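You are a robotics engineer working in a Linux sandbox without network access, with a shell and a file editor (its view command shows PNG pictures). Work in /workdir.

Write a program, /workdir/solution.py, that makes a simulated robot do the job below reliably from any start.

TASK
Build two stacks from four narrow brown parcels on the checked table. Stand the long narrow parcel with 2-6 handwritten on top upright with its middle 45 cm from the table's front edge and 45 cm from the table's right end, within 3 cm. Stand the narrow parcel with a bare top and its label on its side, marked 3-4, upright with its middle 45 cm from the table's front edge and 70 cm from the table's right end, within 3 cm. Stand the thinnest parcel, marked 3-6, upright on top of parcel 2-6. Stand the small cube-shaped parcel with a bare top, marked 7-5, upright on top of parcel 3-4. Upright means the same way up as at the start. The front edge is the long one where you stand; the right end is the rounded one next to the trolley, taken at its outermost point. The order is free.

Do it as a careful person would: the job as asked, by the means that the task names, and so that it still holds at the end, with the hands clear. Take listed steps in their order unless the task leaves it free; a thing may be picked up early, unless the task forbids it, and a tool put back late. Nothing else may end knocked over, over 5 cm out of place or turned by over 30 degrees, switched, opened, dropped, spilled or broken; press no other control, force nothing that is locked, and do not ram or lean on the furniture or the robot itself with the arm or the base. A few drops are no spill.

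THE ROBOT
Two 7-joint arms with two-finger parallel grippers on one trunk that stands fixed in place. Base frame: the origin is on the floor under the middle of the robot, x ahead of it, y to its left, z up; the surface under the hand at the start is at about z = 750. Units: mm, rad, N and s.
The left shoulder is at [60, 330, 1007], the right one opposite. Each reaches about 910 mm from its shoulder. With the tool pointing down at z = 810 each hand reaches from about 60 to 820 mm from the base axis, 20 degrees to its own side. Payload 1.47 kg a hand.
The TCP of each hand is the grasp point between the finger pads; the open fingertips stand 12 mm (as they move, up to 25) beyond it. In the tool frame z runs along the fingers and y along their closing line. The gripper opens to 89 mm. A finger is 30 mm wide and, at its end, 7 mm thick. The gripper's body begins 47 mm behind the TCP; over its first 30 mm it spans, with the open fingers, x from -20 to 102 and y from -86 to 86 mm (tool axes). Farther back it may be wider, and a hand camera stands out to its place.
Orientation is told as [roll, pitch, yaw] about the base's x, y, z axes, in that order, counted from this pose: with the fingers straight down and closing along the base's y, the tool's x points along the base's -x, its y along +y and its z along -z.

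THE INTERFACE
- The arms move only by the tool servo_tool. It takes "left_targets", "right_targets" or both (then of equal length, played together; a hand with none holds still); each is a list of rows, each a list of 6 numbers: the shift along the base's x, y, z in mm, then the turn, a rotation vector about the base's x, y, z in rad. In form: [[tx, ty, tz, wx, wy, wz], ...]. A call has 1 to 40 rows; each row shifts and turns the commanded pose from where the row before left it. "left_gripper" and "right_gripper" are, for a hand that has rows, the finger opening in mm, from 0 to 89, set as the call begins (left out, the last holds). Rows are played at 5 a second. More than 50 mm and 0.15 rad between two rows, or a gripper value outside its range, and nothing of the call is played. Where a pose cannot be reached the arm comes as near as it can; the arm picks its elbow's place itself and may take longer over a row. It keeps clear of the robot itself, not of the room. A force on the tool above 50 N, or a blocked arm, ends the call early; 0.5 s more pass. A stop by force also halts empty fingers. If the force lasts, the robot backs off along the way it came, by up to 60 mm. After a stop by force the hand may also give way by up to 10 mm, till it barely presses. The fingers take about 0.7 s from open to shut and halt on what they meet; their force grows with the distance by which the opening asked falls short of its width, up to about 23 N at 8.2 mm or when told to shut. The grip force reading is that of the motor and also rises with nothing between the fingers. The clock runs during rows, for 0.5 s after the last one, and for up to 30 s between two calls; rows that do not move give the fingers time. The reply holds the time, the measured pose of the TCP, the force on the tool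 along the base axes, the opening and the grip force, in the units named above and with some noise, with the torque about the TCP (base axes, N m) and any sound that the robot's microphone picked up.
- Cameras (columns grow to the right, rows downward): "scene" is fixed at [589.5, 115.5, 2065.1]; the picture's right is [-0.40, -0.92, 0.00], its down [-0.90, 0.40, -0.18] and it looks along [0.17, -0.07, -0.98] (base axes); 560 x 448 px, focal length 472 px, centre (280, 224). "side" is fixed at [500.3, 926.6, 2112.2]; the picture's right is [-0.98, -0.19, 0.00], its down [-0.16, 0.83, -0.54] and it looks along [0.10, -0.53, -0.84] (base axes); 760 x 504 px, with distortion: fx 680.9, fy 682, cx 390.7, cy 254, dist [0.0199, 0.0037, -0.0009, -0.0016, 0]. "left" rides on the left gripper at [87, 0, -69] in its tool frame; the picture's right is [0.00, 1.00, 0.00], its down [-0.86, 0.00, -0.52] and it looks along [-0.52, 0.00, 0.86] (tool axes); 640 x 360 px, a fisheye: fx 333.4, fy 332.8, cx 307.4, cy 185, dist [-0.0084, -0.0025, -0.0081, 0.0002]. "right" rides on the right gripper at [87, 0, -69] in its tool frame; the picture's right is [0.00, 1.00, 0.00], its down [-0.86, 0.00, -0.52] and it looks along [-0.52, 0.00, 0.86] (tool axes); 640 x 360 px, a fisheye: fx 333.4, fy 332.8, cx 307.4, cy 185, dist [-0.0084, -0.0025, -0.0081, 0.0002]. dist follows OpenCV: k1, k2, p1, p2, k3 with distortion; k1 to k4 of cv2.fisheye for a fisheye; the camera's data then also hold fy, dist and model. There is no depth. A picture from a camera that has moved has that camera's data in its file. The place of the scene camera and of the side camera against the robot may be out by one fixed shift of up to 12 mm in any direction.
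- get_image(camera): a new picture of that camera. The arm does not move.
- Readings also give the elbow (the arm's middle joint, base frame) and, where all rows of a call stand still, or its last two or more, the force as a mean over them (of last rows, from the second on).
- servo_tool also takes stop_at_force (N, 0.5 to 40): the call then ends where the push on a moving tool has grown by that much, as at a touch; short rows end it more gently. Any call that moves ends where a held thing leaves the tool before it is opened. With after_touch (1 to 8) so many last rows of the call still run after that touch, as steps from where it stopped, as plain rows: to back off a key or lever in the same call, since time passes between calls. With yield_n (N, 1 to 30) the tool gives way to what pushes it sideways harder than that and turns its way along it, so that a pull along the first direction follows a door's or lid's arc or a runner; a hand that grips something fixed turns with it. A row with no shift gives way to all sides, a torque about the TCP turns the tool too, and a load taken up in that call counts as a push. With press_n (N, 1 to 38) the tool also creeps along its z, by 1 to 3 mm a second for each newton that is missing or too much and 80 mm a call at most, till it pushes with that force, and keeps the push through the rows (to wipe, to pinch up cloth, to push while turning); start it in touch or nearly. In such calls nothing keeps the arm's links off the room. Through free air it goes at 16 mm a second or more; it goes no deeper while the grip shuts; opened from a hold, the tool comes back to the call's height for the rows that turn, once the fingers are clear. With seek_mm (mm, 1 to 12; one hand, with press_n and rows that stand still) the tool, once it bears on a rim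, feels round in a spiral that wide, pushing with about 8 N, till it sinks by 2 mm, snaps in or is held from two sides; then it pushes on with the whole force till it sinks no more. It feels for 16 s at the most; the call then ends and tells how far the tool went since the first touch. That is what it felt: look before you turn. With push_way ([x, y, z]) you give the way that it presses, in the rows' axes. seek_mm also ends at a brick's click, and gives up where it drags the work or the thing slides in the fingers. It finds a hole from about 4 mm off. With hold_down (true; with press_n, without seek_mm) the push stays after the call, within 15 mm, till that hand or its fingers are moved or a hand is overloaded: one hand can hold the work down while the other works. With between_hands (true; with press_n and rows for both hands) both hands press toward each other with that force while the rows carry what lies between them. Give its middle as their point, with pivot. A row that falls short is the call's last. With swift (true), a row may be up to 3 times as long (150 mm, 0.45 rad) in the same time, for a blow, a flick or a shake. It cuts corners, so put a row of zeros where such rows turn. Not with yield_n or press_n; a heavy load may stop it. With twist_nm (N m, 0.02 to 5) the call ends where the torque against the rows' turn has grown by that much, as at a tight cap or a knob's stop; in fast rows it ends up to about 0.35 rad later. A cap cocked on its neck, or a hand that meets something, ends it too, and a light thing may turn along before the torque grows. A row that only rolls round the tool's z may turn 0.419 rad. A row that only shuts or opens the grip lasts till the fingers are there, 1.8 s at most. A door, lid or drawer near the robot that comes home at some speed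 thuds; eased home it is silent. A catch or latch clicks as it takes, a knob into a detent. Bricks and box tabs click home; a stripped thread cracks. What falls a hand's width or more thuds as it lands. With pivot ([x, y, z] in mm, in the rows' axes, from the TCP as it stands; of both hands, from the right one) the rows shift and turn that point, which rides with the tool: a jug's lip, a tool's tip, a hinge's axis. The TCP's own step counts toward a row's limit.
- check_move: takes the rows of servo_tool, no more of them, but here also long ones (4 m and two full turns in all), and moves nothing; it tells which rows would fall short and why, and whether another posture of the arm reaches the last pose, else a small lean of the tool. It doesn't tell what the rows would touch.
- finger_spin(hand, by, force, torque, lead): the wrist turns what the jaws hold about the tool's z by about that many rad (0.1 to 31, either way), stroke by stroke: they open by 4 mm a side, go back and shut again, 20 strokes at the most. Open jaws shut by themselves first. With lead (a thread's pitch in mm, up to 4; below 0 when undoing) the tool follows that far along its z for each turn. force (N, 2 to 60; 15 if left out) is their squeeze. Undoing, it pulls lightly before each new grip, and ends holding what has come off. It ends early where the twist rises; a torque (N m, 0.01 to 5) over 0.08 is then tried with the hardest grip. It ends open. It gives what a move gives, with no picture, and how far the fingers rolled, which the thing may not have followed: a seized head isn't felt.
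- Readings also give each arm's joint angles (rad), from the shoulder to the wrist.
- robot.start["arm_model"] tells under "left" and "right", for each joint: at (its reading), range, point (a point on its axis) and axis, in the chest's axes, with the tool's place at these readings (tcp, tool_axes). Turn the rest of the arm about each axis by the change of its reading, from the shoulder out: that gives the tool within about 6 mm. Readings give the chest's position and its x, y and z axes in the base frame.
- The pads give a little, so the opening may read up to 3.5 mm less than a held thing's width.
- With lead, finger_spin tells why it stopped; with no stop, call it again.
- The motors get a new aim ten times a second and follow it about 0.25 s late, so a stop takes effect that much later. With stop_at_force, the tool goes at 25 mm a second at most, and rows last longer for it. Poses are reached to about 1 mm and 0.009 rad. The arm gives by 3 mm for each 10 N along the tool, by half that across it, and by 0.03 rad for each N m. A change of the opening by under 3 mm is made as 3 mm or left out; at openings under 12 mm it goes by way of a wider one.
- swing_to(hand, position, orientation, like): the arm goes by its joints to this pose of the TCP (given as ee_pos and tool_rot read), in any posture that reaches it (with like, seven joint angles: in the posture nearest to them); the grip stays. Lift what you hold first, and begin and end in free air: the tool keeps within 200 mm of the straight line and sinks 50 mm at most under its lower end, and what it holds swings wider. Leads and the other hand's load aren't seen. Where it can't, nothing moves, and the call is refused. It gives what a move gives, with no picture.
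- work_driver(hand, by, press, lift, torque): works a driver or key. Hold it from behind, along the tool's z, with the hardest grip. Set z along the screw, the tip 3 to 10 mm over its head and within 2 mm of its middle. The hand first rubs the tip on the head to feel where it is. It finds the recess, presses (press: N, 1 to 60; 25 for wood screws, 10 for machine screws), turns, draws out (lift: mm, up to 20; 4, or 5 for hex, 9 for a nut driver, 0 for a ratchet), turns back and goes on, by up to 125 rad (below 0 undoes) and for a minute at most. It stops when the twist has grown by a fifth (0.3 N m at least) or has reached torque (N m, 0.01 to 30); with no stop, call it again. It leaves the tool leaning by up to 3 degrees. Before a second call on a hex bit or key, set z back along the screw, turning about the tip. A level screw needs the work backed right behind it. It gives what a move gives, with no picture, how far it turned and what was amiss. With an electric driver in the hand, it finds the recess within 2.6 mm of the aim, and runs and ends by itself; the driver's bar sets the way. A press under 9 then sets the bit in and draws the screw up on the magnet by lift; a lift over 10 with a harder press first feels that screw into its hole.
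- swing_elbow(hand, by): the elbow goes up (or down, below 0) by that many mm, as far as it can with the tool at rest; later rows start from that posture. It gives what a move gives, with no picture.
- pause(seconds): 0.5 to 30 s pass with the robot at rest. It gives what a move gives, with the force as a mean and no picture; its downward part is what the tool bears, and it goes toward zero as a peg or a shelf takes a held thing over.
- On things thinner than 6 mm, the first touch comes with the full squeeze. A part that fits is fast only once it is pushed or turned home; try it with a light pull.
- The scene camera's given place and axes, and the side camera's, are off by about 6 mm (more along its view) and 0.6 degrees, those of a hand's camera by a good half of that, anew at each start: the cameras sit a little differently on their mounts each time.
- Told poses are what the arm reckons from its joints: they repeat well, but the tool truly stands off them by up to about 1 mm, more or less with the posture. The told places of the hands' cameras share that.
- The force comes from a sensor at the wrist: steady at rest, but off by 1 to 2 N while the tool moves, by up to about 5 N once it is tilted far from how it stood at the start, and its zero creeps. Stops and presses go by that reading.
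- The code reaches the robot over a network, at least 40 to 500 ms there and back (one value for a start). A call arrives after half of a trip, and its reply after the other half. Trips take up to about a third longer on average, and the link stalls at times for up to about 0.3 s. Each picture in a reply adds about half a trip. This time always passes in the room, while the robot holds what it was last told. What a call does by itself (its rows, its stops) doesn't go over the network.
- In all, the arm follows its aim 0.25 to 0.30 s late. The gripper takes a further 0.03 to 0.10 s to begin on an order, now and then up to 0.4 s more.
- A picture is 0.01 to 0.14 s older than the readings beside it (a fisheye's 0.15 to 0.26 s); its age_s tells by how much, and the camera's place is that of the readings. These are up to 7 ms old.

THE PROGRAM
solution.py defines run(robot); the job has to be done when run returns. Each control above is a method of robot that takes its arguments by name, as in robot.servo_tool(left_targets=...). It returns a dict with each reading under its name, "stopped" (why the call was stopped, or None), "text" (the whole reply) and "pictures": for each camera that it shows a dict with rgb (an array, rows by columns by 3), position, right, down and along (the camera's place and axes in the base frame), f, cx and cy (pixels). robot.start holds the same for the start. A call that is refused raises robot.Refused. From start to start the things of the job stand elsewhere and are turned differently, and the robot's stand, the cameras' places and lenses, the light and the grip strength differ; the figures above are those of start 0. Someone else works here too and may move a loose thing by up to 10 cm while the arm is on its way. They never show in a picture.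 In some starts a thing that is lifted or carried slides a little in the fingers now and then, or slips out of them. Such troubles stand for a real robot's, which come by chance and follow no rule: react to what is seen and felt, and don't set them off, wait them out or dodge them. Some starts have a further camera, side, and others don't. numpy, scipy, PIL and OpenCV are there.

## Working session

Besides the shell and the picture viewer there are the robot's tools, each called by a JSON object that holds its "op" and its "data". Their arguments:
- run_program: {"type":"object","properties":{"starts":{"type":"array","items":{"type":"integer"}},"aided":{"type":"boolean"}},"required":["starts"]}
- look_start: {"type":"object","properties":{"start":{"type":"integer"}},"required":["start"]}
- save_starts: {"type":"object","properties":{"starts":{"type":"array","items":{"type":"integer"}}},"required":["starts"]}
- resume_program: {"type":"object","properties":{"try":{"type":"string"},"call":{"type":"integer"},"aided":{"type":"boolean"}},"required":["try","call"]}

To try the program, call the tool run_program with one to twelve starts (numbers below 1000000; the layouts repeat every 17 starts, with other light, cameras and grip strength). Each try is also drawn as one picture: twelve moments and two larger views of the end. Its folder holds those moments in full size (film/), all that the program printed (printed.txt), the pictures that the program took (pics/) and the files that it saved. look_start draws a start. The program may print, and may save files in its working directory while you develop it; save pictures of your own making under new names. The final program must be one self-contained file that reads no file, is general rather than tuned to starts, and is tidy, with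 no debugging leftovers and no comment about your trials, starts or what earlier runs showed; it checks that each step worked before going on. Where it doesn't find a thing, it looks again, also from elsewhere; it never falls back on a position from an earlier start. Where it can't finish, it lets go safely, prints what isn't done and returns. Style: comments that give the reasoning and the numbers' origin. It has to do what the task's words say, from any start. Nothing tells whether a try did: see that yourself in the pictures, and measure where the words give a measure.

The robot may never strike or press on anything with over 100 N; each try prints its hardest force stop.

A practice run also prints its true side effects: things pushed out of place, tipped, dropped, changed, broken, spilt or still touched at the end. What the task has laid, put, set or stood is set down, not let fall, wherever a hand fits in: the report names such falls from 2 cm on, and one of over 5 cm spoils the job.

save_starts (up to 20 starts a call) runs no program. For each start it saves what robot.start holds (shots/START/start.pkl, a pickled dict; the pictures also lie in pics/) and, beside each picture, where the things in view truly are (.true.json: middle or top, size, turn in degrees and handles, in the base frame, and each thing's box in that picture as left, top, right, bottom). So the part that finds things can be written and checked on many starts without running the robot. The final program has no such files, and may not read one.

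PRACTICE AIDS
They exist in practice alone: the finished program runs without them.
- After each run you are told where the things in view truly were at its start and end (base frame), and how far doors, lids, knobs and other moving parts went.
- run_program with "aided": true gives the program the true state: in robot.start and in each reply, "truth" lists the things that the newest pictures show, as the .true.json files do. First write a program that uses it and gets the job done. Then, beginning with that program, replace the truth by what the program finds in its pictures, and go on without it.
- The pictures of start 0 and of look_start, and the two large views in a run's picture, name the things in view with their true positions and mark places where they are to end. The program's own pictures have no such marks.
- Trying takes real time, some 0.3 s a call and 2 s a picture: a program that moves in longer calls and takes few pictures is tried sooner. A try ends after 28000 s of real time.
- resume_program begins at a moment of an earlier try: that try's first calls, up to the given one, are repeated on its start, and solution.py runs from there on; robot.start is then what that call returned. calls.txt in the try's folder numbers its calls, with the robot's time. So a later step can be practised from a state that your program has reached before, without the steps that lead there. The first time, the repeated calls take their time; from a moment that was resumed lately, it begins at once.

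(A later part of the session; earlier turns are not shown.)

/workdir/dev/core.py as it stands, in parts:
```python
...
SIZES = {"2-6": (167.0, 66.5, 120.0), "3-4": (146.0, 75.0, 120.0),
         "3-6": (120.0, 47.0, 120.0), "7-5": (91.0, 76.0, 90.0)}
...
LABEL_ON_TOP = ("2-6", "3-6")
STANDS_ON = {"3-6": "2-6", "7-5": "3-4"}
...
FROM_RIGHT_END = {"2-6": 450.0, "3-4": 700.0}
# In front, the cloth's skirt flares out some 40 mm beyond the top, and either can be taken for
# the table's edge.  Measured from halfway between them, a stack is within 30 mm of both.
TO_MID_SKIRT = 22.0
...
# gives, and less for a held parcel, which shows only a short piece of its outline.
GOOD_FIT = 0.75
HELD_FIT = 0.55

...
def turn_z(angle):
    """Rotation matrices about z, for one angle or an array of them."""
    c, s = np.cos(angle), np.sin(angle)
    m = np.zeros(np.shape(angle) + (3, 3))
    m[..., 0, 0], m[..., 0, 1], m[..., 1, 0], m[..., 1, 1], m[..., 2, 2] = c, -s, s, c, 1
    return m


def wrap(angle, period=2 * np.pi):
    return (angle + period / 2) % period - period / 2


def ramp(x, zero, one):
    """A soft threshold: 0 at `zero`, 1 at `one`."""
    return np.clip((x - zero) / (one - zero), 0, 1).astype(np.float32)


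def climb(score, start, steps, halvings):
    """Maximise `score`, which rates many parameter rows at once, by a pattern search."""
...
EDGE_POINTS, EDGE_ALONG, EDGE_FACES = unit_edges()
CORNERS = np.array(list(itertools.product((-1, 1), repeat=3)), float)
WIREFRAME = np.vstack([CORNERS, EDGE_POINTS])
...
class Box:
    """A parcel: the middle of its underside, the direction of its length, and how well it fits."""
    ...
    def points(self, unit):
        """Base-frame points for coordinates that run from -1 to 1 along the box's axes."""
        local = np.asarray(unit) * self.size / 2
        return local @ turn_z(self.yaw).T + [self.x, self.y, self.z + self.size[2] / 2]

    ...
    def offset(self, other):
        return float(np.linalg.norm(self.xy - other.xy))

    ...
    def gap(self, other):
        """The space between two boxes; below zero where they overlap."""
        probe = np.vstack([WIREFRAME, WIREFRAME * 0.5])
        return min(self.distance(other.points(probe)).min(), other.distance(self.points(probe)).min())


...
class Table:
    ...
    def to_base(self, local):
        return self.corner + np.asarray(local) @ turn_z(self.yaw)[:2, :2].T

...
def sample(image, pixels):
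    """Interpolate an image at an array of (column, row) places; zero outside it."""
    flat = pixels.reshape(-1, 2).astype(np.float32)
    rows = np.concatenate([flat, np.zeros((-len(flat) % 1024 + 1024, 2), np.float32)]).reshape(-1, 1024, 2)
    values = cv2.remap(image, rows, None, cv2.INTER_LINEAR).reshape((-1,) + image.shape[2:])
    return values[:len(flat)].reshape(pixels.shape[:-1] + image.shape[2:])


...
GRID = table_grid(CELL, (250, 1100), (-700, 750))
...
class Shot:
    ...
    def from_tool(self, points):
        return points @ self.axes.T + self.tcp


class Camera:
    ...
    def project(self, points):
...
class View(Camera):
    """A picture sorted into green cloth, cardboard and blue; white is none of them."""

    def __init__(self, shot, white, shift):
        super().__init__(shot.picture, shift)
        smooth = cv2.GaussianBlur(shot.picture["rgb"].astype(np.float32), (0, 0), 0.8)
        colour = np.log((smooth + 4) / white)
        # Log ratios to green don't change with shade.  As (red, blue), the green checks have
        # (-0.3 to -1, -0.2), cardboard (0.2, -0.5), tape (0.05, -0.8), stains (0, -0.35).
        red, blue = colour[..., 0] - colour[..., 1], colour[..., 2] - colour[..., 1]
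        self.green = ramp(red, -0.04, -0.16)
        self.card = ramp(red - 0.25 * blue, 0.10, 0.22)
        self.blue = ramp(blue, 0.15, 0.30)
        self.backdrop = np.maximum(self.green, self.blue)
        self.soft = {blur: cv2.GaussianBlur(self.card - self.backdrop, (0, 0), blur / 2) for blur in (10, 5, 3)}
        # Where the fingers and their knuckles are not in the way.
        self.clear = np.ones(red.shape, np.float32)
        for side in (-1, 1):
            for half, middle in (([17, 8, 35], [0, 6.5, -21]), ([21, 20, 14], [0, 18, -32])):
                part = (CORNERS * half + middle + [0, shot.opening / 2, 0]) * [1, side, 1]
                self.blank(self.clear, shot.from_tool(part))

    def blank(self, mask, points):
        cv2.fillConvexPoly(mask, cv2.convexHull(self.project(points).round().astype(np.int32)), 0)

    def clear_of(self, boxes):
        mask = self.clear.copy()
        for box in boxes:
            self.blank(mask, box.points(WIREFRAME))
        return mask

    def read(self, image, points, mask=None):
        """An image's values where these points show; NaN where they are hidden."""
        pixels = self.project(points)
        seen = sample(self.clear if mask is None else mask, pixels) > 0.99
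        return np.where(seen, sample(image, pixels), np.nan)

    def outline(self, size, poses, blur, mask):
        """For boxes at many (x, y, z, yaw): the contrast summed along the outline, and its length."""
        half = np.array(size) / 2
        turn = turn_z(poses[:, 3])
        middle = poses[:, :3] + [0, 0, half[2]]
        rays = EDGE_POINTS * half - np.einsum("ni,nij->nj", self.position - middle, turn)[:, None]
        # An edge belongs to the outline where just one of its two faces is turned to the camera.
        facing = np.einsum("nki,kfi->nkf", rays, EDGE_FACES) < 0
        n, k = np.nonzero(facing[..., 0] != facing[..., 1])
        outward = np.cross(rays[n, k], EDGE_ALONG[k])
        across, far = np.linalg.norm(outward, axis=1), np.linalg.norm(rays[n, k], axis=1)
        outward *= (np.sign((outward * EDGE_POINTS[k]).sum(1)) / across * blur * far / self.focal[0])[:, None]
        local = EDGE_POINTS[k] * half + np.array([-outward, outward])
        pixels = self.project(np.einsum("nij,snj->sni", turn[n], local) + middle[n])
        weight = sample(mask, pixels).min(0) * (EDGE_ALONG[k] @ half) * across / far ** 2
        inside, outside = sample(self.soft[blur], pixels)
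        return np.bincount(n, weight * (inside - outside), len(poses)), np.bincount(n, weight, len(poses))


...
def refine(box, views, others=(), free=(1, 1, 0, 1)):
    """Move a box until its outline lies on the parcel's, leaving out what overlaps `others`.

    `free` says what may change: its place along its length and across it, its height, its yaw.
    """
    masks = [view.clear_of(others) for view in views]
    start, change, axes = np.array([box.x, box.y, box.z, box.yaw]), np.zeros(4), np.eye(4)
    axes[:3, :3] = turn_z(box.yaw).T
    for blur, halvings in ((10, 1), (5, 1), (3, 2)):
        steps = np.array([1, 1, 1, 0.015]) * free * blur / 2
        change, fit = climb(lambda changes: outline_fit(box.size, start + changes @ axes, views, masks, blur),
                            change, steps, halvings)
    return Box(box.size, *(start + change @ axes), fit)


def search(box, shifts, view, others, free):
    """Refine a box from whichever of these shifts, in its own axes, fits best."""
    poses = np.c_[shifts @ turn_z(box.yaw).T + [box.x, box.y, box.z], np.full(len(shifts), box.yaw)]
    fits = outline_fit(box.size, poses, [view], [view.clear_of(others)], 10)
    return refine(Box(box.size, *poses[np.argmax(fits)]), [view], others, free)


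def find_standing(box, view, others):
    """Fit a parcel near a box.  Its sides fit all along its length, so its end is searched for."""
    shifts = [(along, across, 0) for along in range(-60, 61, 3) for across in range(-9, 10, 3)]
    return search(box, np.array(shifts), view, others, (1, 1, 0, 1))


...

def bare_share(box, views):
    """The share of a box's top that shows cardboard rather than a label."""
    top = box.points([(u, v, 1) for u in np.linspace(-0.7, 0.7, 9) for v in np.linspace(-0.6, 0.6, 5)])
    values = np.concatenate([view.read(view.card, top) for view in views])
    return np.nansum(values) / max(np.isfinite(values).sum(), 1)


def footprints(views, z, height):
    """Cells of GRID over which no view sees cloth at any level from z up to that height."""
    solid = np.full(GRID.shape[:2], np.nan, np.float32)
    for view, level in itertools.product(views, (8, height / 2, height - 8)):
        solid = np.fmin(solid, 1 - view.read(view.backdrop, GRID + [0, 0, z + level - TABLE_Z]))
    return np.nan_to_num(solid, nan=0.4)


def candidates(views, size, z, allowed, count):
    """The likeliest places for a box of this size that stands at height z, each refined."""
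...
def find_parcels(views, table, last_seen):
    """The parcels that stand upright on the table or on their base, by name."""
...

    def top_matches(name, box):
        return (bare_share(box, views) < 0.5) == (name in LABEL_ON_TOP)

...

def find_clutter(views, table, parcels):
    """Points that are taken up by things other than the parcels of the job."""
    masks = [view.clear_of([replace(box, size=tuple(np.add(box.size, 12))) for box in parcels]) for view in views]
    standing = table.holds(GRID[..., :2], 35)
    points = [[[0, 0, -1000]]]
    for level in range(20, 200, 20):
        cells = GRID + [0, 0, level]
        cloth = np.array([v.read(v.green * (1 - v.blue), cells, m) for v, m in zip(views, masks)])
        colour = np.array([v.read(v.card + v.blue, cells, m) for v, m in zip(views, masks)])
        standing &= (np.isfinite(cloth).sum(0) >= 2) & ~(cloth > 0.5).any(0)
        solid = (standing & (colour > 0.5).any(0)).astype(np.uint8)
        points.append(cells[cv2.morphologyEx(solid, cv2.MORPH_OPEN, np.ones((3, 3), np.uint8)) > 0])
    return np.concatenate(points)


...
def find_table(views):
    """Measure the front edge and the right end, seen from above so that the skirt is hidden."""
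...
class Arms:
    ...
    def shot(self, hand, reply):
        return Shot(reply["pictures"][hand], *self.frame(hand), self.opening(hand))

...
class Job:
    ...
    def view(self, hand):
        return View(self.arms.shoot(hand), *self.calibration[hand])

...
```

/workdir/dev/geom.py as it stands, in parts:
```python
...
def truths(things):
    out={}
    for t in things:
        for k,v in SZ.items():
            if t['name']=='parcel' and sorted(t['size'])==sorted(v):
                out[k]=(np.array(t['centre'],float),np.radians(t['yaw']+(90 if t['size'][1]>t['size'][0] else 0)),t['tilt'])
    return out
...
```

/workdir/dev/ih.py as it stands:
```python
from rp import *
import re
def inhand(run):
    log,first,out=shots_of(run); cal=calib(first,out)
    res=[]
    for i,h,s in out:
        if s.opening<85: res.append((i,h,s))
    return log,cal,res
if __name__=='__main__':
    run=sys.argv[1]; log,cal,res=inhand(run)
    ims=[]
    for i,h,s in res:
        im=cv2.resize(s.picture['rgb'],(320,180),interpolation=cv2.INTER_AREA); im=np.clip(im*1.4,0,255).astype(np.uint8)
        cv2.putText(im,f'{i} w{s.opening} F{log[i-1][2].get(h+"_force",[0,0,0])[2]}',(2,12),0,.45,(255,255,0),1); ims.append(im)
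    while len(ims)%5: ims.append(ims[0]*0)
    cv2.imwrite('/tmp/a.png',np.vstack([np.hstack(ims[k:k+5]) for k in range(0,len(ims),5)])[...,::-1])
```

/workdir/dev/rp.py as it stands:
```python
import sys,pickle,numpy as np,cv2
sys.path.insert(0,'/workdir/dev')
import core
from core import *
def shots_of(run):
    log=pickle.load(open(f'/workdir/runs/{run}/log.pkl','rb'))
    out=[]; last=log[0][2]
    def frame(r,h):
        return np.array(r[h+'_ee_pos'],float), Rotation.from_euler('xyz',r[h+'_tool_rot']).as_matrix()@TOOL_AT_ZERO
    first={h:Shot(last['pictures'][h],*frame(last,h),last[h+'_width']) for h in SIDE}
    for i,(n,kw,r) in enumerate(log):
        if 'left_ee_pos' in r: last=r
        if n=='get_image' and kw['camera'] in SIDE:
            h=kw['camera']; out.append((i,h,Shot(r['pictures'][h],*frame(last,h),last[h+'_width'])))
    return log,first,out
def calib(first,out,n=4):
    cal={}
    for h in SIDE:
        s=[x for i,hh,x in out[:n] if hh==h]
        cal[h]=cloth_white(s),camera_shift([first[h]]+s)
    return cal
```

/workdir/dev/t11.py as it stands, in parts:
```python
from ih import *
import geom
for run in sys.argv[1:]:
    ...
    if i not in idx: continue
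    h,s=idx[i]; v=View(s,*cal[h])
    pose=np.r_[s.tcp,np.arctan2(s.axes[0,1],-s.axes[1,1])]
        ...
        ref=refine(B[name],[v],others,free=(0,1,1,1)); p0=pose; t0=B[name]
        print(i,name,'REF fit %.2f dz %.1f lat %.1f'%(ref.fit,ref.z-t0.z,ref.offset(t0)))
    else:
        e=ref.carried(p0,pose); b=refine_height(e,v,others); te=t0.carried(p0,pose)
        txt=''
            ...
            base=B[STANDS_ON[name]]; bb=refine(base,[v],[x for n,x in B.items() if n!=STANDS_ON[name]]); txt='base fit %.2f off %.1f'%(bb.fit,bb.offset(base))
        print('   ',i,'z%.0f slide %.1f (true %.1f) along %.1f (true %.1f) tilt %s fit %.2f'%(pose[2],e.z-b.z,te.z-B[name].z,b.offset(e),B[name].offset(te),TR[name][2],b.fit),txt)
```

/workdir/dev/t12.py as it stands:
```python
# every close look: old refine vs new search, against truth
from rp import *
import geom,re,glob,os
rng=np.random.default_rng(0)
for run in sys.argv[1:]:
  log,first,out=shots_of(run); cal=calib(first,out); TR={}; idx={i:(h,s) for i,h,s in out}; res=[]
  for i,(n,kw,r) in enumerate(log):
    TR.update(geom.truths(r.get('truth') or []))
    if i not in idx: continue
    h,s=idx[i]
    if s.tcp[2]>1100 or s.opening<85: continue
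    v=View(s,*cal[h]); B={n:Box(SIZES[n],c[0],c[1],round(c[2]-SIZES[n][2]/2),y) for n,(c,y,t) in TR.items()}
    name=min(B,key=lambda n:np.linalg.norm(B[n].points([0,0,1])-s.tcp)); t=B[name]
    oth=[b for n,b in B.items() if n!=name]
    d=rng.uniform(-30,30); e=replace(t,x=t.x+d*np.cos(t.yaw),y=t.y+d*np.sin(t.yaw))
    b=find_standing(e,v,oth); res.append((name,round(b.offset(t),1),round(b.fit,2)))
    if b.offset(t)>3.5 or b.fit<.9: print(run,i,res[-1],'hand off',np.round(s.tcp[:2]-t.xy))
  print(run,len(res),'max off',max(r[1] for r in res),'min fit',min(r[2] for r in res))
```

View /tmp/a.png

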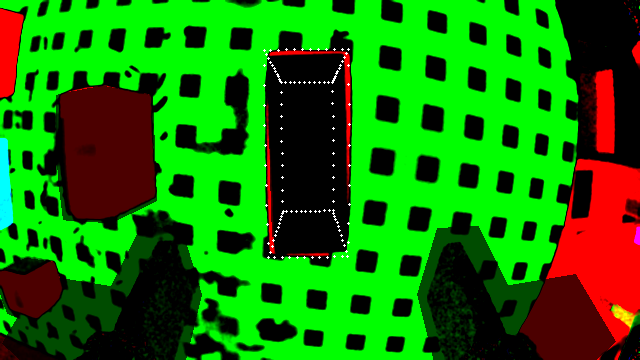

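```bash
cd /workdir/dev; python - <<'E'
s=open('core.py').read()
s=s.replace('''    def read(self, image, points, mask=None):''','''    def masks_for(self, box, others):
        """Where a box's inside and its background can be told: others hide both, or only the latter."""
        def far(box):
            return np.linalg.norm(box.points([0, 0, 0]) - self.position)

        return self.clear_of([other for other in others if far(other) < far(box)]), self.clear_of(others)

    def read(self, image, points, mask=None):''')
s=s.replace("def outline(self, size, poses, blur, mask):","def outline(self, size, poses, blur, masks):")
s=s.replace("weight = sample(mask, pixels).min(0) * (EDGE_ALONG[k] @ half) * across / far ** 2","weight = np.minimum(*map(sample, masks, pixels)) * (EDGE_ALONG[k] @ half) * across / far ** 2")
s=s.replace("    masks = [view.clear_of(others) for view in views]\n    start,","    masks = [view.masks_for(box, others) for view in views]\n    start,")
s=s.replace("[view], [view.clear_of(others)], 10)","[view], [view.masks_for(box, others)], 10)")
s=s.replace('''# In front, the cloth's skirt flares out some 40 mm beyond the top, and either can be taken for
# the table's edge.''','''# In front, the folds of the cloth's skirt stand out nearly 40 mm from the top; either can be taken for
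# the table's edge.''')
open('core.py','w').write(s)
E
python t12.py $(cd ../runs; ls -d 008* 009*) & 
cat > t16.py <<'E'
# every survey (first pair of lookouts) without prior knowledge, against truth
from rp import *
import geom
for run in sys.argv[1:]:
  log,first,out=shots_of(run); cal=calib(first,out); TR={}; T=None
  tt=[t for l in log for t in l[2].get('truth') or [] if 'top' in t][0]['top']; d=np.array([tt[0]-960,tt[1]-60])
  sv=[(i,h,s) for i,h,s in out if abs(s.tcp[2]-1150)<4 and abs(s.tcp[1])<240]
  for k in range(0,len(sv),4):
    for l in log[:sv[k+3][0]+1]: TR.update(geom.truths(l[2].get('truth') or []))
    V=[View(s,*cal[h]) for i,h,s in sv[k:k+4]]
    if T is None: T=find_table(V); print(run,'goal',(T.to_base([428,450])-d).round(1),(T.to_base([428,700])-d).round(1))
    P=find_parcels(V,T,{})
    print('   ',sv[k][0],*[f"{n} z{P[n].z-750:.0f} e{np.linalg.norm(P[n].xy-TR[n][0][:2]):.1f} a{np.degrees(wrap(P[n].yaw-TR[n][1],np.pi)):.0f} f{P[n].fit:.2f} |" if n in P else n+' MISSING |' for n in SIZES])
E
python t16.py $(cd ../runs; ls -d 008* 009*); wait
```

```text
008_start0 23 max off 2.2 min fit 1.14
008_start2 8 max off 1.1 min fit 1.17
009_start1 52 ('3-6', 10.2, 1.03) hand off [-11.  -0.]
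009_start1 9 max off 10.2 min fit 1.03
009_start105 9 max off 1.8 min fit 1.19
009_start112 9 ('2-6', 4.9, 0.42) hand off [13. 62.]
009_start112 168 ('3-6', 40.1, 1.18) hand off [-20.   0.]
009_start112 28 max off 40.1 min fit 0.42
009_start3 9 max off 1.7 min fit 1.25
009_start4 9 max off 2.9 min fit 1.07
009_start8 9 ('2-6', 28.7, 1.36) hand off [ 87. -24.]
009_start8 12 max off 28.7 min fit 1.16
008_start0 goal [812.5 -97.6] [812.8 152.4]
    2 2-6 z0 e2.9 a-1 f1.11 | 3-4 z0 e2.9 a0 f1.24 | 3-6 z0 e1.4 a0 f1.00 | 7-5 z0 e4.1 a2 f1.31 |
    26 2-6 z0 e2.9 a-0 f1.16 | 3-4 z0 e3.3 a-0 f1.24 | 3-6 z0 e1.1 a-0 f1.00 | 7-5 z0 e4.5 a1 f1.32 |
    66 2-6 z0 e3.8 a0 f1.18 | 3-4 z0 e3.2 a-0 f1.20 | 3-6 z0 e1.3 a-0 f1.00 | 7-5 z0 e4.1 a0 f1.31 |
    88 2-6 z0 e3.0 a-0 f1.18 | 3-4 z0 e3.1 a-1 f1.24 | 3-6 z0 e1.1 a-0 f1.01 | 7-5 z0 e4.1 a0 f1.33 |
    123 2-6 z0 e2.8 a0 f1.21 | 3-4 z0 e3.5 a-1 f1.37 | 3-6 z0 e2.9 a-2 f1.00 | 7-5 z0 e4.1 a1 f1.33 |
    205 2-6 z0 e3.7 a-0 f1.32 | 3-4 z0 e3.5 a-2 f1.40 | 3-6 z120 e2.7 a-1 f1.10 | 7-5 z120 e2.5 a-2 f1.30 |
008_start2 goal [809.3 -94.7] [810.5 155.3]
    2 2-6 z0 e2.8 a-1 f1.18 | 3-4 z0 e5.3 a-1 f1.32 | 3-6 z0 e2.6 a-1 f0.86 | 7-5 z120 e154.6 a-42 f0.78 |
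    80 2-6 z0 e3.4 a0 f1.39 | 3-4 z0 e3.2 a1 f1.35 | 3-6 z120 e2.1 a-0 f1.08 | 7-5 z120 e2.3 a1 f1.37 |
009_start1 goal [808.8 -96.2] [807.8 153.8]
    2 2-6 z0 e2.0 a0 f1.13 | 3-4 z0 e1.1 a0 f1.33 | 3-6 z0 e1.0 a0 f1.05 | 7-5 z0 e3.5 a3 f1.15 |
    72 2-6 z0 e1.2 a-0 f1.37 | 3-4 z0 e2.7 a1 f1.30 | 3-6 z120 e1.1 a1 f1.01 | 7-5 z120 e1.9 a-1 f1.37 |
009_start105 goal [809.6 -98.5] [811.2 151.5]
    2 2-6 z0 e0.2 a0 f1.33 | 3-4 z0 e2.3 a-0 f1.16 | 3-6 z0 e1.2 a-1 f0.95 | 7-5 z0 e2.1 a0 f1.22 |
    74 2-6 z0 e0.5 a0 f1.28 | 3-4 z0 e3.1 a-1 f1.37 | 3-6 z120 e0.5 a1 f1.04 | 7-5 z120 e1.4 a-1 f1.13 |
009_start112 goal [811.3 -91.4] [812.3 158.6]
    2 2-6 z0 e3.1 a-0 f1.15 | 3-4 z0 e2.3 a-0 f1.34 | 3-6 z0 e2.4 a-2 f0.75 | 7-5 z0 e2.1 a-1 f1.22 |
    11 2-6 z0 e2.5 a-0 f1.17 | 3-4 z0 e2.1 a-1 f1.37 | 3-6 MISSING | 7-5 z0 e1.8 a-1 f1.24 |
    54 2-6 z0 e5.0 a1 f1.21 | 3-4 z0 e3.6 a-0 f1.14 | 3-6 z0 e2.4 a-1 f0.81 | 7-5 z0 e2.7 a-1 f1.20 |
    84 2-6 z0 e4.6 a1 f1.20 | 3-4 z0 e4.2 a-1 f1.29 | 3-6 z0 e2.3 a-1 f0.79 | 7-5 z0 e2.0 a-1 f1.19 |
    123 2-6 z0 e4.6 a1 f1.24 | 3-4 z0 e4.4 a-0 f1.31 | 3-6 z0 e4.1 a0 f0.99 | 7-5 z0 e2.2 a-1 f1.20 |
    144 2-6 z0 e4.7 a1 f1.24 | 3-4 z0 e4.7 a0 f1.31 | 3-6 z0 e5.0 a-1 f0.94 | 7-5 z0 e2.3 a-1 f1.18 |
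    185 2-6 z0 e5.4 a1 f1.30 | 3-4 z0 e5.0 a-1 f1.33 | 3-6 z120 e2.2 a2 f1.00 | 7-5 z0 e4.0 a-2 f1.19 |
    211 2-6 z0 e5.4 a1 f1.29 | 3-4 z0 e5.6 a-0 f1.25 | 3-6 z120 e1.7 a1 f1.02 | 7-5 z120 e2.5 a-1 f1.13 |
009_start3 goal [807.7 -93.6] [808.6 156.4]
    2 2-6 z0 e1.7 a0 f1.31 | 3-4 z0 e0.9 a0 f1.15 | 3-6 z0 e2.0 a-0 f0.96 | 7-5 z0 e1.2 a0 f1.14 |
    11 2-6 z0 e1.0 a0 f1.18 | 3-4 z0 e0.9 a0 f1.16 | 3-6 z0 e1.9 a0 f0.97 | 7-5 z0 e1.1 a0 f1.14 |
    81 2-6 z0 e1.5 a0 f1.27 | 3-4 z0 e1.9 a1 f1.27 | 3-6 z120 e1.4 a-0 f1.00 | 7-5 z120 e1.2 a-0 f1.26 |
009_start4 goal [808.5 -92.3] [809.4 157.7]
    2 2-6 z0 e2.1 a-0 f1.21 | 3-4 z0 e1.0 a-0 f1.23 | 3-6 z0 e2.8 a1 f0.77 | 7-5 z0 e1.6 a2 f1.02 |
    57 2-6 z0 e3.3 a0 f1.36 | 3-4 z0 e2.5 a-0 f1.40 | 3-6 z120 e1.9 a1 f1.09 | 7-5 z0 e2.1 a0 f1.13 |
    81 2-6 z0 e2.9 a-0 f1.35 | 3-4 z0 e4.5 a2 f1.35 | 3-6 z120 e1.5 a2 f1.09 | 7-5 z120 e1.4 a0 f1.26 |
009_start8 goal [ 811. -102.] [811.1 148. ]
    2 2-6 z0 e2.2 a0 f1.28 | 3-4 z0 e2.0 a-0 f1.17 | 3-6 z0 e2.9 a1 f0.94 | 7-5 z0 e2.7 a1 f1.26 |
    11 2-6 z0 e2.5 a1 f1.19 | 3-4 z0 e1.9 a-0 f1.17 | 3-6 z0 e2.8 a0 f1.02 | 7-5 z0 e2.6 a1 f1.24 |
    70 2-6 z0 e3.4 a0 f1.26 | 3-4 z0 e2.8 a-1 f1.22 | 3-6 z120 e2.3 a-1 f1.07 | 7-5 z0 e2.7 a2 f1.26 |
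    96 2-6 z0 e3.1 a0 f1.26 | 3-4 z0 e3.3 a-1 f1.32 | 3-6 z120 e2.3 a-1 f1.07 | 7-5 z120 e4.6 a3 f1.13 |
```

```bash
cd /workdir/dev; python - <<'E'
s=open('core.py').read()
a=s.index("    def outline(self"); b=s.index("def find_standing")
s=s[:a]+'''    def outline(self, size, poses, blur, masks):
        """For boxes at many (x, y, z, yaw): the contrast summed along the outline, the length
        of the outline where the masks let it be told, and its whole length in the picture."""
        half = np.array(size) / 2
        turn = turn_z(poses[:, 3])
        middle = poses[:, :3] + [0, 0, half[2]]
        rays = EDGE_POINTS * half - np.einsum("ni,nij->nj", self.position - middle, turn)[:, None]
        # An edge belongs to the outline where just one of its two faces is turned to the camera.
        facing = np.einsum("nki,kfi->nkf", rays, EDGE_FACES) < 0
        n, k = np.nonzero(facing[..., 0] != facing[..., 1])
        outward = np.cross(rays[n, k], EDGE_ALONG[k])
        across, far = np.linalg.norm(outward, axis=1), np.linalg.norm(rays[n, k], axis=1)
        outward *= (np.sign((outward * EDGE_POINTS[k]).sum(1)) / across * blur * far / self.focal[0])[:, None]
        local = EDGE_POINTS[k] * half + np.array([-outward, outward])
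        pixels = self.project(np.einsum("nij,snj->sni", turn[n], local) + middle[n])
        length = (EDGE_ALONG[k] @ half) * across / far ** 2
        told = length * np.minimum(*map(sample, masks, pixels))
        whole = length * sample(self.clear, pixels).min(0)
        inside, outside = sample(self.soft[blur], pixels)
        return [np.bincount(n, values, len(poses)) for values in (told * (inside - outside), told, whole)]


def outline_fit(size, poses, views, masks, blur):
    """Mean contrast across the outlines: about 1.5 for cardboard on the cloth, 0.8 for a label.

    Masked parts count as none in the first mean, so that a search gains nothing by moving an
    edge onto them; the second mean leaves them out.  The 0.2 discounts very short outlines.
    """
    contrast, told, whole = np.sum([v.outline(size, poses, blur, m) for v, m in zip(views, masks)], 0)
    return contrast / (whole + 0.2), contrast / (told + 0.2)


def share(colour, points, views):
    """How much of these points shows in a colour, such as "green", over all views."""
    values = np.concatenate([view.read(getattr(view, colour), points) for view in views])
    return np.nansum(values) / max(np.isfinite(values).sum(), 1)


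def refine(box, views, others=(), free=(1, 1, 0, 1)):
    """Move a box until its outline lies on the parcel's, leaving out what overlaps `others`.

    `free` says what may change: its place along its length and across it, its height, its yaw.
    """
    masks = [view.masks_for(box, others) for view in views]
    start, change, axes = np.array([box.x, box.y, box.z, box.yaw]), np.zeros(4), np.eye(4)
    axes[:3, :3] = turn_z(box.yaw).T
    for blur, halvings in ((10, 1), (5, 1), (3, 2)):
        steps = np.array([1, 1, 1, 0.015]) * free * blur / 2
        change, _ = climb(lambda changes: outline_fit(box.size, start + changes @ axes, views, masks, blur)[0],
                          change, steps, halvings)
    pose = start + change @ axes
    contrast = outline_fit(box.size, pose[None], views, masks, 3)[1][0]
    # No cloth shows through a real parcel; a quarter of it undoes a good contrast.
    box = Box(box.size, *pose)
    return replace(box, fit=contrast - 4 * share("green", box.points(0.75 * WIREFRAME), views))


def search(box, shifts, view, others, free):
    """Refine a box from whichever of these shifts, in its own axes, fits best."""
    poses = np.c_[shifts @ turn_z(box.yaw).T + [box.x, box.y, box.z], np.full(len(shifts), box.yaw)]
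    fits, _ = outline_fit(box.size, poses, [view], [view.masks_for(box, others)], 10)
    return refine(Box(box.size, *poses[np.argmax(fits)]), [view], others, free)


'''+s[b:]
a=s.index("def bare_share"); b=s.index("def footprints")
s=s[:a]+s[b:]
a=s.index("    def top_matches"); b=s.index("def find_clutter")
s=s[:a]+'''    def is_likely(name, box):
        top = box.points([(u, v, 1) for u in np.linspace(-0.7, 0.7, 9) for v in np.linspace(-0.6, 0.6, 5)])
        return box.fit > GOOD_FIT and (share("card", top, views) < 0.5) == (name in LABEL_ON_TOP)

    def explanations(load, base):
        """A base and its load may each stand on the table or be missing, or they are stacked."""
        singles = [[{}] + [{name: box} for box in on_table[name] if is_likely(name, box)] for name in (load, base)]
        yield from ({**one, **other} for one, other in itertools.product(*singles))
        for below in sorted(on_table[base], key=lambda box: -box.fit)[:3]:
            over = np.linalg.norm(GRID[..., :2] - below.xy, axis=-1) < 60
            for rider in candidates(views, SIZES[load], below.top, over, 1):
                rider = refine(rider, views, [below])
                if is_likely(load, rider):
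                    yield {base: refine(below, views, [rider]), load: rider}

    # The whole that fits best, of those in which no two boxes overlap by more than their errors.
    wholes = [{**one, **other} for one, other in itertools.product(*itertools.starmap(explanations, STANDS_ON.items()))]
    found = next(whole for whole in sorted(wholes, key=lambda whole: -sum(box.fit for box in whole.values()))
                 if all(a.gap(b) > -8 for a, b in itertools.combinations(whole.values(), 2)))
    for name in found:
        found[name] = refine(found[name], views, [box for other, box in found.items() if other != name])
    return {name: box for name, box in found.items() if box.fit > GOOD_FIT}


'''+s[b:]
s=s.replace("GOOD_FIT = 0.75\nHELD_FIT = 0.55","GOOD_FIT = 0.55\nHELD_FIT = 0.55")
open('core.py','w').write(s)
E
cat > t16.py <<'E'
# every survey (first pair of lookouts) without prior knowledge, against truth
from rp import *
import geom
REAL={n:[] for n in SIZES}; PH=[]
_r=core.refine; CAND=[]
def rec(*a,**k):
    b=_r(*a,**k); CAND.append(b); return b
core.refine=rec
for run in sys.argv[1:]:
  log,first,out=shots_of(run); cal=calib(first,out); TR={}; T=None
  tt=[t for l in log for t in l[2].get('truth') or [] if 'top' in t][0]['top']; d=np.array([tt[0]-960,tt[1]-60])
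  sv=[(i,h,s) for i,h,s in out if abs(s.tcp[2]-1150)<4 and abs(s.tcp[1])<240]
  for k in range(0,len(sv),4):
    for l in log[:sv[k+3][0]+1]: TR.update(geom.truths(l[2].get('truth') or []))
    V=[View(s,*cal[h]) for i,h,s in sv[k:k+4]]
    if T is None: T=find_table(V)
    CAND.clear(); P=find_parcels(V,T,{})
    for n in SIZES:
        if n not in P or np.linalg.norm(P[n].points([0,0,0])-TR[n][0])>6.5 or abs(wrap(P[n].yaw-TR[n][1],np.pi))>.07: print(run,sv[k][0],n,P.get(n),TR[n])
        else: REAL[n].append(P[n].fit)
    for b in CAND:
        n=[x for x in SIZES if SIZES[x]==b.size][0]
        if np.linalg.norm(b.points([0,0,0])-TR[n][0])>15: PH.append((round(b.fit,2),n,b.z,min(TR,key=lambda m:np.linalg.norm(TR[m][0][:2]-b.xy)),run,sv[k][0]))
for n,v in REAL.items(): print(n,len(v),np.percentile(v,[0,10,50,100]).round(2))
for p in sorted(PH,reverse=True)[:5]: print(p)
print([p for p in sorted(PH,reverse=True) if p[2]>750][:3])
E
python t12.py $(cd ../runs; ls -d 008* 009*) > /tmp/o1 & python t16.py $(cd ../runs; ls -d 008* 009*) | sed 's/np.float64//g'; wait; cat /tmp/o1
```

```text
009_start1 2 7-5 Box(size=(91.0, 76.0, 90.0), x=(482.2979672210171), y=(365.50222569379844), z=(750.0), yaw=(2.9450679596902187), fit=(1.1408128731758067)) (array([485., 365., 795.]), (-0.2792526803190927), 0)
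009_start112 11 3-6 None (array([ 610., -209.,  810.]), (3.1066860685499065), 0)
009_start112 211 3-4 Box(size=(146.0, 75.0, 120.0), x=(866.088409060147), y=(164.25481549982825), z=(750.0), yaw=(0.05624999999999999), fit=(1.247872155803024)) (array([862., 158., 810.]), (0.0), 0)
2-6 30 [0.99 1.14 1.24 1.39]
3-4 29 [1.14 1.16 1.29 1.4 ]
3-6 29 [0.75 0.8  1.   1.1 ]
7-5 29 [1.02 1.12 1.22 1.37]
((1.12), '2-6', (750.0), '3-4', '009_start4', 57)
((1.09), '2-6', (750.0), '3-4', '009_start112', 144)
((1.07), '2-6', (750.0), '3-4', '009_start112', 123)
((1.05), '2-6', (750.0), '3-4', '008_start0', 123)
((1.01), '2-6', (750.0), '3-4', '009_start112', 185)
[((0.73), '7-5', (870.0), '3-6', '009_start4', 81), ((0.73), '7-5', (870.0), '3-6', '009_start4', 81), ((0.73), '7-5', (870.0), '3-6', '009_start4', 57)]
008_start0 23 max off 2.2 min fit 1.13
008_start2 8 max off 3.1 min fit 1.1
009_start1 52 ('3-6', 10.2, np.float64(1.03)) hand off [-11.  -0.]
009_start1 9 max off 10.2 min fit 1.03
009_start105 9 max off 1.8 min fit 1.19
009_start112 9 ('2-6', 4.8, np.float64(0.33)) hand off [13. 62.]
009_start112 28 max off 4.8 min fit 0.33
009_start3 9 max off 1.7 min fit 1.25
009_start4 9 max off 2.9 min fit 1.07
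009_start8 9 ('2-6', 28.7, np.float64(1.36)) hand off [ 87. -24.]
009_start8 12 max off 28.7 min fit 1.16
```

```bash
cd /workdir/dev; cat > t15.py <<'E'
from rp import *
import geom
run,N,name=sys.argv[1],int(sys.argv[2]),sys.argv[3]
log,first,out=shots_of(run); cal=calib(first,out); idx={i:(h,s) for i,h,s in out}; TR={}
for i in range(N+1): TR.update(geom.truths(log[i][2].get('truth') or []))
h,s=idx[N]; v=View(s,*cal[h]); B={n:Box(SIZES[n],c[0],c[1],round(c[2]-SIZES[n][2]/2),y) for n,(c,y,t) in TR.items()}
t=B[name]; oth=[b for n,b in B.items() if n!=name]; m=v.masks_for(t,oth)
P=np.array([(t.x+d*np.cos(t.yaw),t.y+d*np.sin(t.yaw),t.z,t.yaw) for d in range(-21,22,3)])
for blur in(10,5,3): print(blur,outline_fit(t.size,P,[v],[m],blur)[0].round(2))
im=(np.dstack([v.card,v.green,v.blue])*255*(0.3+0.7*m[1][...,None])).astype(np.uint8)
for u in v.project(t.points(WIREFRAME)): cv2.circle(im,tuple(np.round(u).astype(int)),1,(255,255,255),-1)
cv2.imwrite('/tmp/a.png',np.hstack([s.picture['rgb'],im])[...,::-1])
E
python t15.py 009_start1 52 3-6
```

```text
10 [0.65 0.73 0.84 0.92 0.95 0.89 0.74 0.74 0.73 0.72 0.69 0.67 0.66 0.63
 0.59]
5 [0.67 0.7  0.78 0.96 0.99 0.78 0.85 0.87 0.82 0.76 0.74 0.74 0.76 0.75
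 0.68]
3 [0.68 0.7  0.74 0.9  0.96 0.8  0.86 0.95 0.82 0.81 0.78 0.77 0.8  0.79
 0.71]
```

View /tmp/a.png

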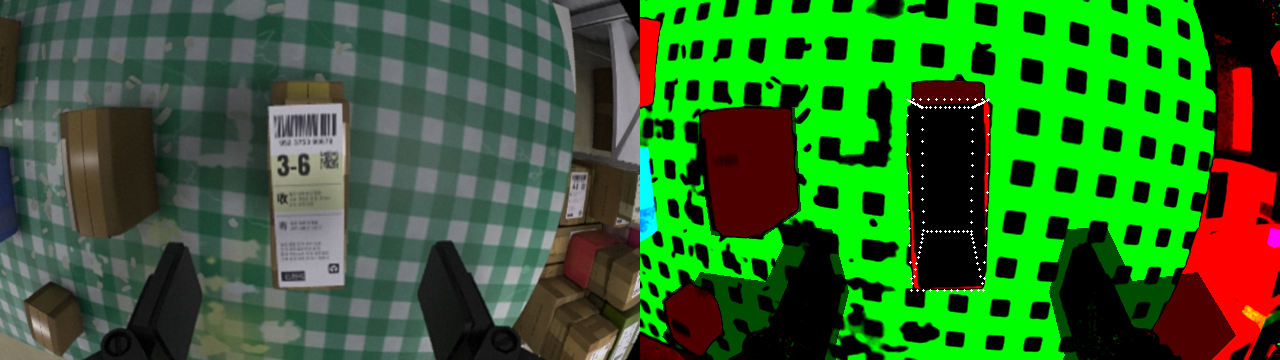

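```bash
cd /workdir/dev; python - <<'E'
s=open('core.py').read()
s=s.replace('''        self.soft = {blur: cv2.GaussianBlur(self.card - self.backdrop, (0, 0), blur / 2) for blur in (10, 5, 3)}
''','''        # White checks are 1.3 times as bright as the green ones near them, a label about twice.
        nearby = cv2.blur(smooth[..., 1] * self.green, (121, 121)) / (cv2.blur(self.green, (121, 121)) + 1e-3)
        self.parcel = np.maximum(self.card, ramp(smooth[..., 1] / (nearby + 1), 1.45, 1.75) * (1 - self.backdrop))
        self.soft = {blur: cv2.GaussianBlur(self.parcel - self.backdrop, (0, 0), blur / 2) for blur in (10, 5, 3)}
''')
s=s.replace('''    """A picture sorted into green cloth, cardboard and blue; white is none of them."""''','''    """A picture sorted into green cloth, blue, cardboard and labels; white checks are none of them."""''')
open('core.py','w').write(s)
E
cat > t17.py <<'E'
from rp import *
ims=[]
for run in sys.argv[1:]:
    log,first,out=shots_of(run); cal=calib(first,out)
    row=[]
    for i,h,s in (out[1],out[-1],[o for o in out if o[1]=='right' and 1060<o[2].tcp[2]<1100][-1]):
        v=View(s,*cal[h]); row.append(cv2.resize((np.dstack([v.parcel,v.green*.5,v.parcel-v.card])*255).astype(np.uint8),(426,240),interpolation=cv2.INTER_AREA))
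    ims.append(np.hstack(row))
cv2.imwrite('/tmp/a.png',np.vstack(ims)[...,::-1])
E
python t17.py 008_start0 009_start1 009_start112 009_start4 009_start3
python t12.py $(cd ../runs; ls -d 008* 009*) > /tmp/o1 & python t16.py $(cd ../runs; ls -d 008* 009*) | sed 's/np.float64//g'; wait; cat /tmp/o1
```

```text
009_start1 2 7-5 Box(size=(91.0, 76.0, 90.0), x=(482.2210307486119), y=(365.5901460952345), z=(750.0), yaw=(2.9431929596902187), fit=(1.121285347374136)) (array([485., 365., 795.]), (-0.2792526803190927), 0)
009_start112 211 3-4 Box(size=(146.0, 75.0, 120.0), x=(866.1132649422891), y=(164.00346064226352), z=(750.0), yaw=(0.03374999999999999), fit=(1.2584258264063084)) (array([862., 158., 810.]), (0.0), 0)
2-6 30 [1.18 1.24 1.3  1.4 ]
3-4 29 [1.14 1.18 1.3  1.4 ]
3-6 30 [1.11 1.13 1.23 1.44]
7-5 29 [1.05 1.1  1.21 1.35]
((1.11), '2-6', (750.0), '3-4', '009_start4', 57)
((1.08), '2-6', (750.0), '3-4', '009_start112', 144)
((1.07), '2-6', (750.0), '3-4', '009_start112', 123)
((1.03), '2-6', (750.0), '3-4', '008_start0', 123)
((1.01), '2-6', (750.0), '3-4', '009_start112', 185)
[((0.83), '7-5', (870.0), '3-6', '009_start4', 81), ((0.83), '7-5', (870.0), '3-6', '009_start4', 81), ((0.82), '7-5', (870.0), '3-6', '009_start8', 96)]
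008_start0 23 max off 2.2 min fit 1.21
008_start2 8 max off 3.0 min fit 1.26
009_start1 52 ('3-6', 10.2, np.float64(1.23)) hand off [-11.  -0.]
009_start1 9 max off 10.2 min fit 1.23
009_start105 9 max off 1.8 min fit 1.22
009_start112 9 ('2-6', 22.2, np.float64(1.23)) hand off [13. 62.]
009_start112 192 ('7-5', 1.4, np.float64(0.87)) hand off [4. 1.]
009_start112 28 max off 22.2 min fit 0.87
009_start3 9 max off 1.7 min fit 1.2
009_start4 9 max off 2.9 min fit 1.19
009_start8 9 ('2-6', 28.7, np.float64(1.36)) hand off [ 87. -24.]
009_start8 12 max off 28.7 min fit 1.18
```

View /tmp/a.png

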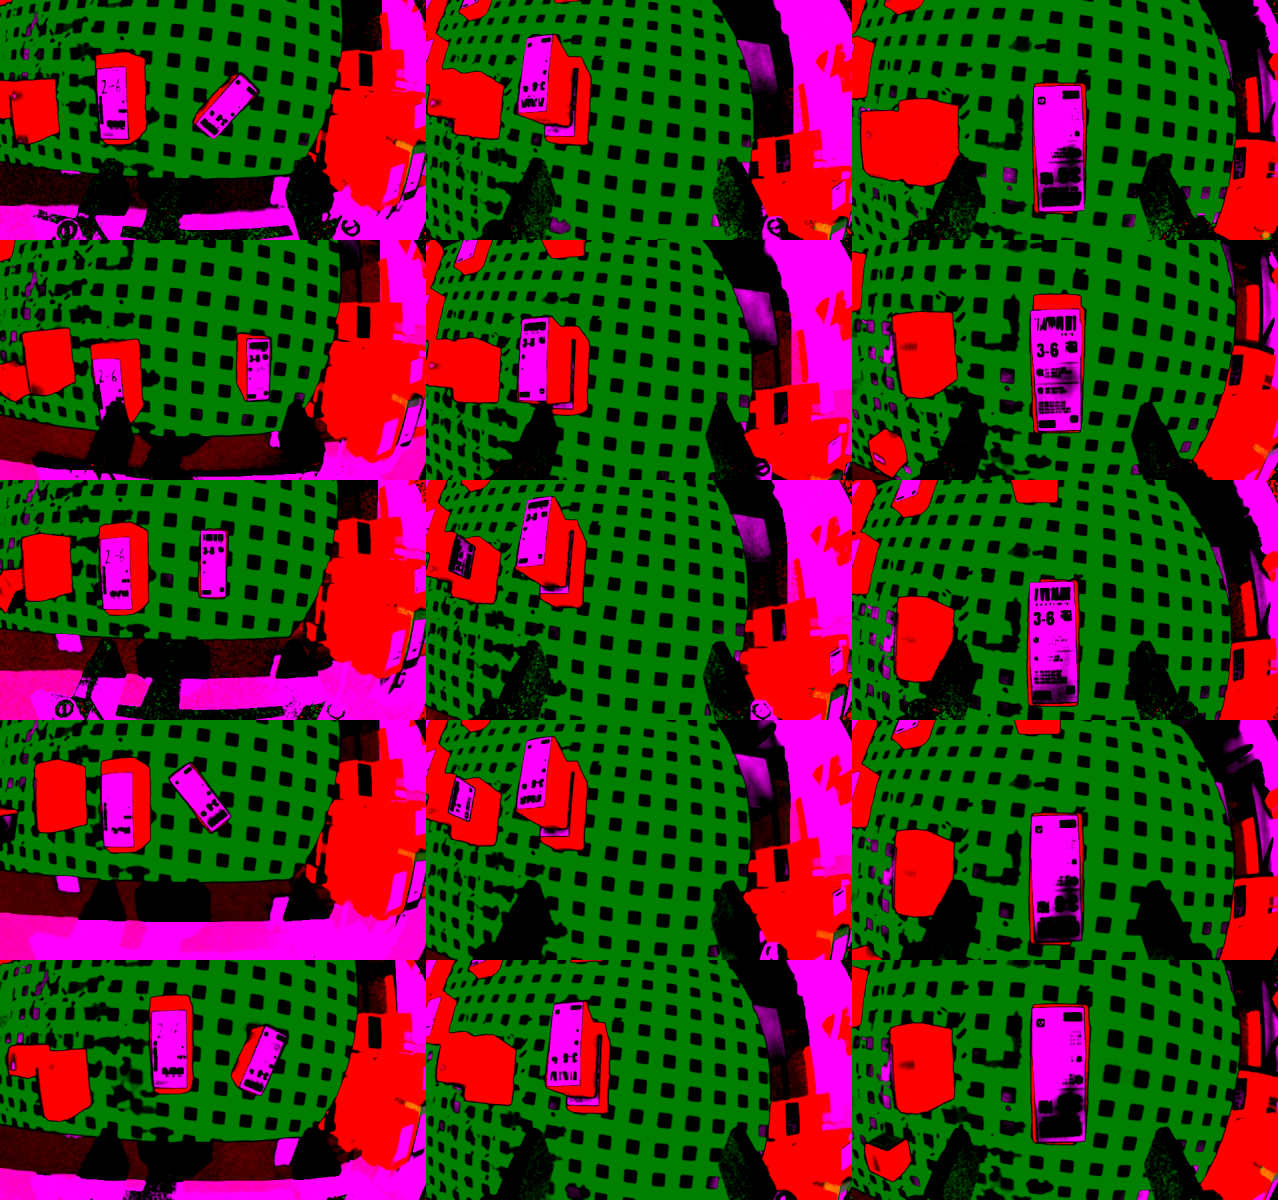

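```bash
cd /workdir/dev; python - <<'E'
s=open('core.py').read()
a=s.index("        # White checks are 1.3 times"); b=s.index("    def read(self")
s=s[:a]+'''        # Where the fingers and their knuckles are not in the way.
        self.clear = np.ones(red.shape, np.float32)
        for side in (-1, 1):
            for half, middle in (([17, 8, 35], [0, 6.5, -21]), ([21, 20, 14], [0, 18, -32])):
                part = (CORNERS * half + middle + [0, shot.opening / 2, 0]) * [1, side, 1]
                self.paint(self.clear, shot.from_tool(part), 0)
        # White checks are 1.3 times as bright as the green ones near them, a label about twice.
        cloth, light = self.green * self.clear, smooth[..., 1]
        nearby = (cv2.blur(light * cloth, (121, 121)) + 0.01 * white[1]) / (cv2.blur(cloth, (121, 121)) + 0.01)
        self.parcel = np.maximum(self.card, ramp(light / nearby, 1.45, 1.75) * (1 - self.backdrop))
        self.soft = {blur: cv2.GaussianBlur(self.parcel - self.backdrop, (0, 0), blur / 2) for blur in (10, 5, 3)}

    def paint(self, mask, points, value):
        return cv2.fillConvexPoly(mask, cv2.convexHull(self.project(points).round().astype(np.int32)), value)

    def clear_of(self, boxes):
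        mask = self.clear.copy()
        for box in boxes:
            self.paint(mask, box.points(WIREFRAME), 0)
        return mask

    def masks_for(self, box, others):
        """Where a box's inside can be told, and where its background: not where other boxes show."""
        def far(box):
            return np.linalg.norm(box.points([0, 0, 0]) - self.position)

        outside = self.clear_of(others)
        inside = self.paint(outside.copy(), box.points(WIREFRAME), 1)
        return inside * self.clear_of([other for other in others if far(other) < far(box)]), outside

'''+s[b:]
s=s.replace("GOOD_FIT = 0.55\nHELD_FIT = 0.55","GOOD_FIT = 0.65\nHELD_FIT = 0.55")
s=s.replace("about 1.5 for cardboard on the cloth, 0.8 for a label.","about 1.3 for a parcel on the cloth, 0 for nothing.")
open('core.py','w').write(s)
E
sed -i 's/refine_height/find_hanging/' t11.py
python - <<'E'
s=open('/workdir/dev/t11.py').read()
s=s.replace("from ih import *","from ih import *\nR=[]")
s=s.replace("        print(i,name,'REF","        R.append(('ref',ref.fit))\n        if ref.fit<.8: print(run,i,name,'REF")
s=s.replace("        print('   ',i,","        tr=te.z-B[name].z; R.append(('lost' if B[name].offset(te)>8 else 'held',b.fit))\n        if abs(e.z-b.z-tr)>5 or b.fit<.8 or tr>8: print('   ',run,i,name,")
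s+="for k in('ref','held','lost'): print(k,np.percentile([f for a,f in R if a==k],[0,10,50,100]).round(2))\n"
s=s.replace("    h,s=idx[i];","    h,s=idx[i]\n    if s.opening>81: continue\n   ")
open('/workdir/dev/t11.py','w').write(s)
E
(python t12.py $(cd ../runs; ls -d 008* 009*); python t11.py $(cd ../runs; ls -d 008* 009*)) > /tmp/o1 2>&1 & python t16.py $(cd ../runs; ls -d 008* 009*) | sed 's/np.float64//g' | head -8; wait; cat /tmp/o1
```

```text
009_start1 2 7-5 Box(size=(91.0, 76.0, 90.0), x=(482.29430348778544), y=(365.32041269779546), z=(750.0), yaw=(2.9450679596902187), fit=(1.125269957804255)) (array([485., 365., 795.]), (-0.2792526803190927), 0)
009_start112 211 3-4 Box(size=(146.0, 75.0, 120.0), x=(865.9991076810646), y=(163.74966193560402), z=(750.0), yaw=(0.029999999999999978), fit=(1.264025894344016)) (array([862., 158., 810.]), (0.0), 0)
2-6 30 [1.18 1.23 1.3  1.4 ]
3-4 29 [1.14 1.18 1.29 1.4 ]
3-6 30 [1.1  1.13 1.24 1.43]
7-5 29 [1.05 1.1  1.21 1.35]
((1.11), '2-6', (750.0), '3-4', '009_start4', 57)
((1.08), '2-6', (750.0), '3-4', '009_start112', 144)
008_start0 23 max off 2.2 min fit 1.21
008_start2 8 max off 0.9 min fit 1.27
009_start1 52 ('3-6', 8.6, np.float64(1.15)) hand off [-11.  -0.]
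009_start1 9 max off 8.6 min fit 1.15
009_start105 9 max off 1.8 min fit 1.22
009_start112 9 ('2-6', 22.2, np.float64(1.23)) hand off [13. 62.]
009_start112 28 max off 22.2 min fit 0.92
009_start3 9 max off 1.7 min fit 1.22
009_start4 9 max off 2.9 min fit 1.19
009_start8 9 ('2-6', 28.7, np.float64(1.36)) hand off [ 87. -24.]
009_start8 12 max off 28.7 min fit 1.18
    008_start0 19 2-6 z870 slide 27.6 (true 27.9) along 10.7 (true 17.5) tilt 0 fit 0.35 
    008_start0 59 3-4 z869 slide 1.8 (true 27.7) along 3.6 (true 85.0) tilt 1 fit -1.51 
    008_start0 81 3-4 z867 slide -4.5 (true 27.0) along 0.4 (true 60.5) tilt 0 fit -1.54 
    008_start0 140 7-5 z840 slide 27.0 (true 27.7) along 1.6 (true 13.3) tilt 0 fit 0.16 base fit 0.91 off 2.5
    008_start0 198 3-6 z1000 slide 6.0 (true 8.4) along 2.5 (true 0.8) tilt 4 fit 1.31 base fit 0.00 off 0.0
    008_start2 69 7-5 z840 slide 1.5 (true -0.2) along 0.9 (true 0.7) tilt 0 fit 0.73 base fit 0.76 off 5.2
009_start1 61 7-5 REF fit 0.74 dz -2.5 lat 0.0
    009_start112 47 3-4 z871 slide 9.6 (true 0.0) along 4.1 (true 0.4) tilt 0 fit 0.91 
    009_start112 117 3-6 z880 slide 30.2 (true 27.3) along 15.1 (true 21.9) tilt 0 fit -0.78 base fit 1.32 off 3.1
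    009_start112 179 7-5 z848 slide 32.2 (true 30.2) along 17.1 (true 16.3) tilt 0 fit 1.24 base fit 0.85 off 3.6
    009_start4 74 7-5 z966 slide 12.8 (true 0.3) along 2.9 (true 0.5) tilt 0 fit 1.15 base fit 1.08 off 2.0
    009_start8 87 7-5 z839 slide -0.6 (true -0.3) along 2.0 (true 0.9) tilt 1 fit 0.76 base fit 0.75 off 4.4
    009_start8 89 7-5 z964 slide 0.6 (true -0.4) along 2.0 (true 1.3) tilt 1 fit 0.77 base fit 1.20 off 1.7
ref [0.74 0.9  1.17 1.71]
held [0.73 0.9  1.29 1.68]
lost [-1.54 -1.52 -0.31  1.24]
```

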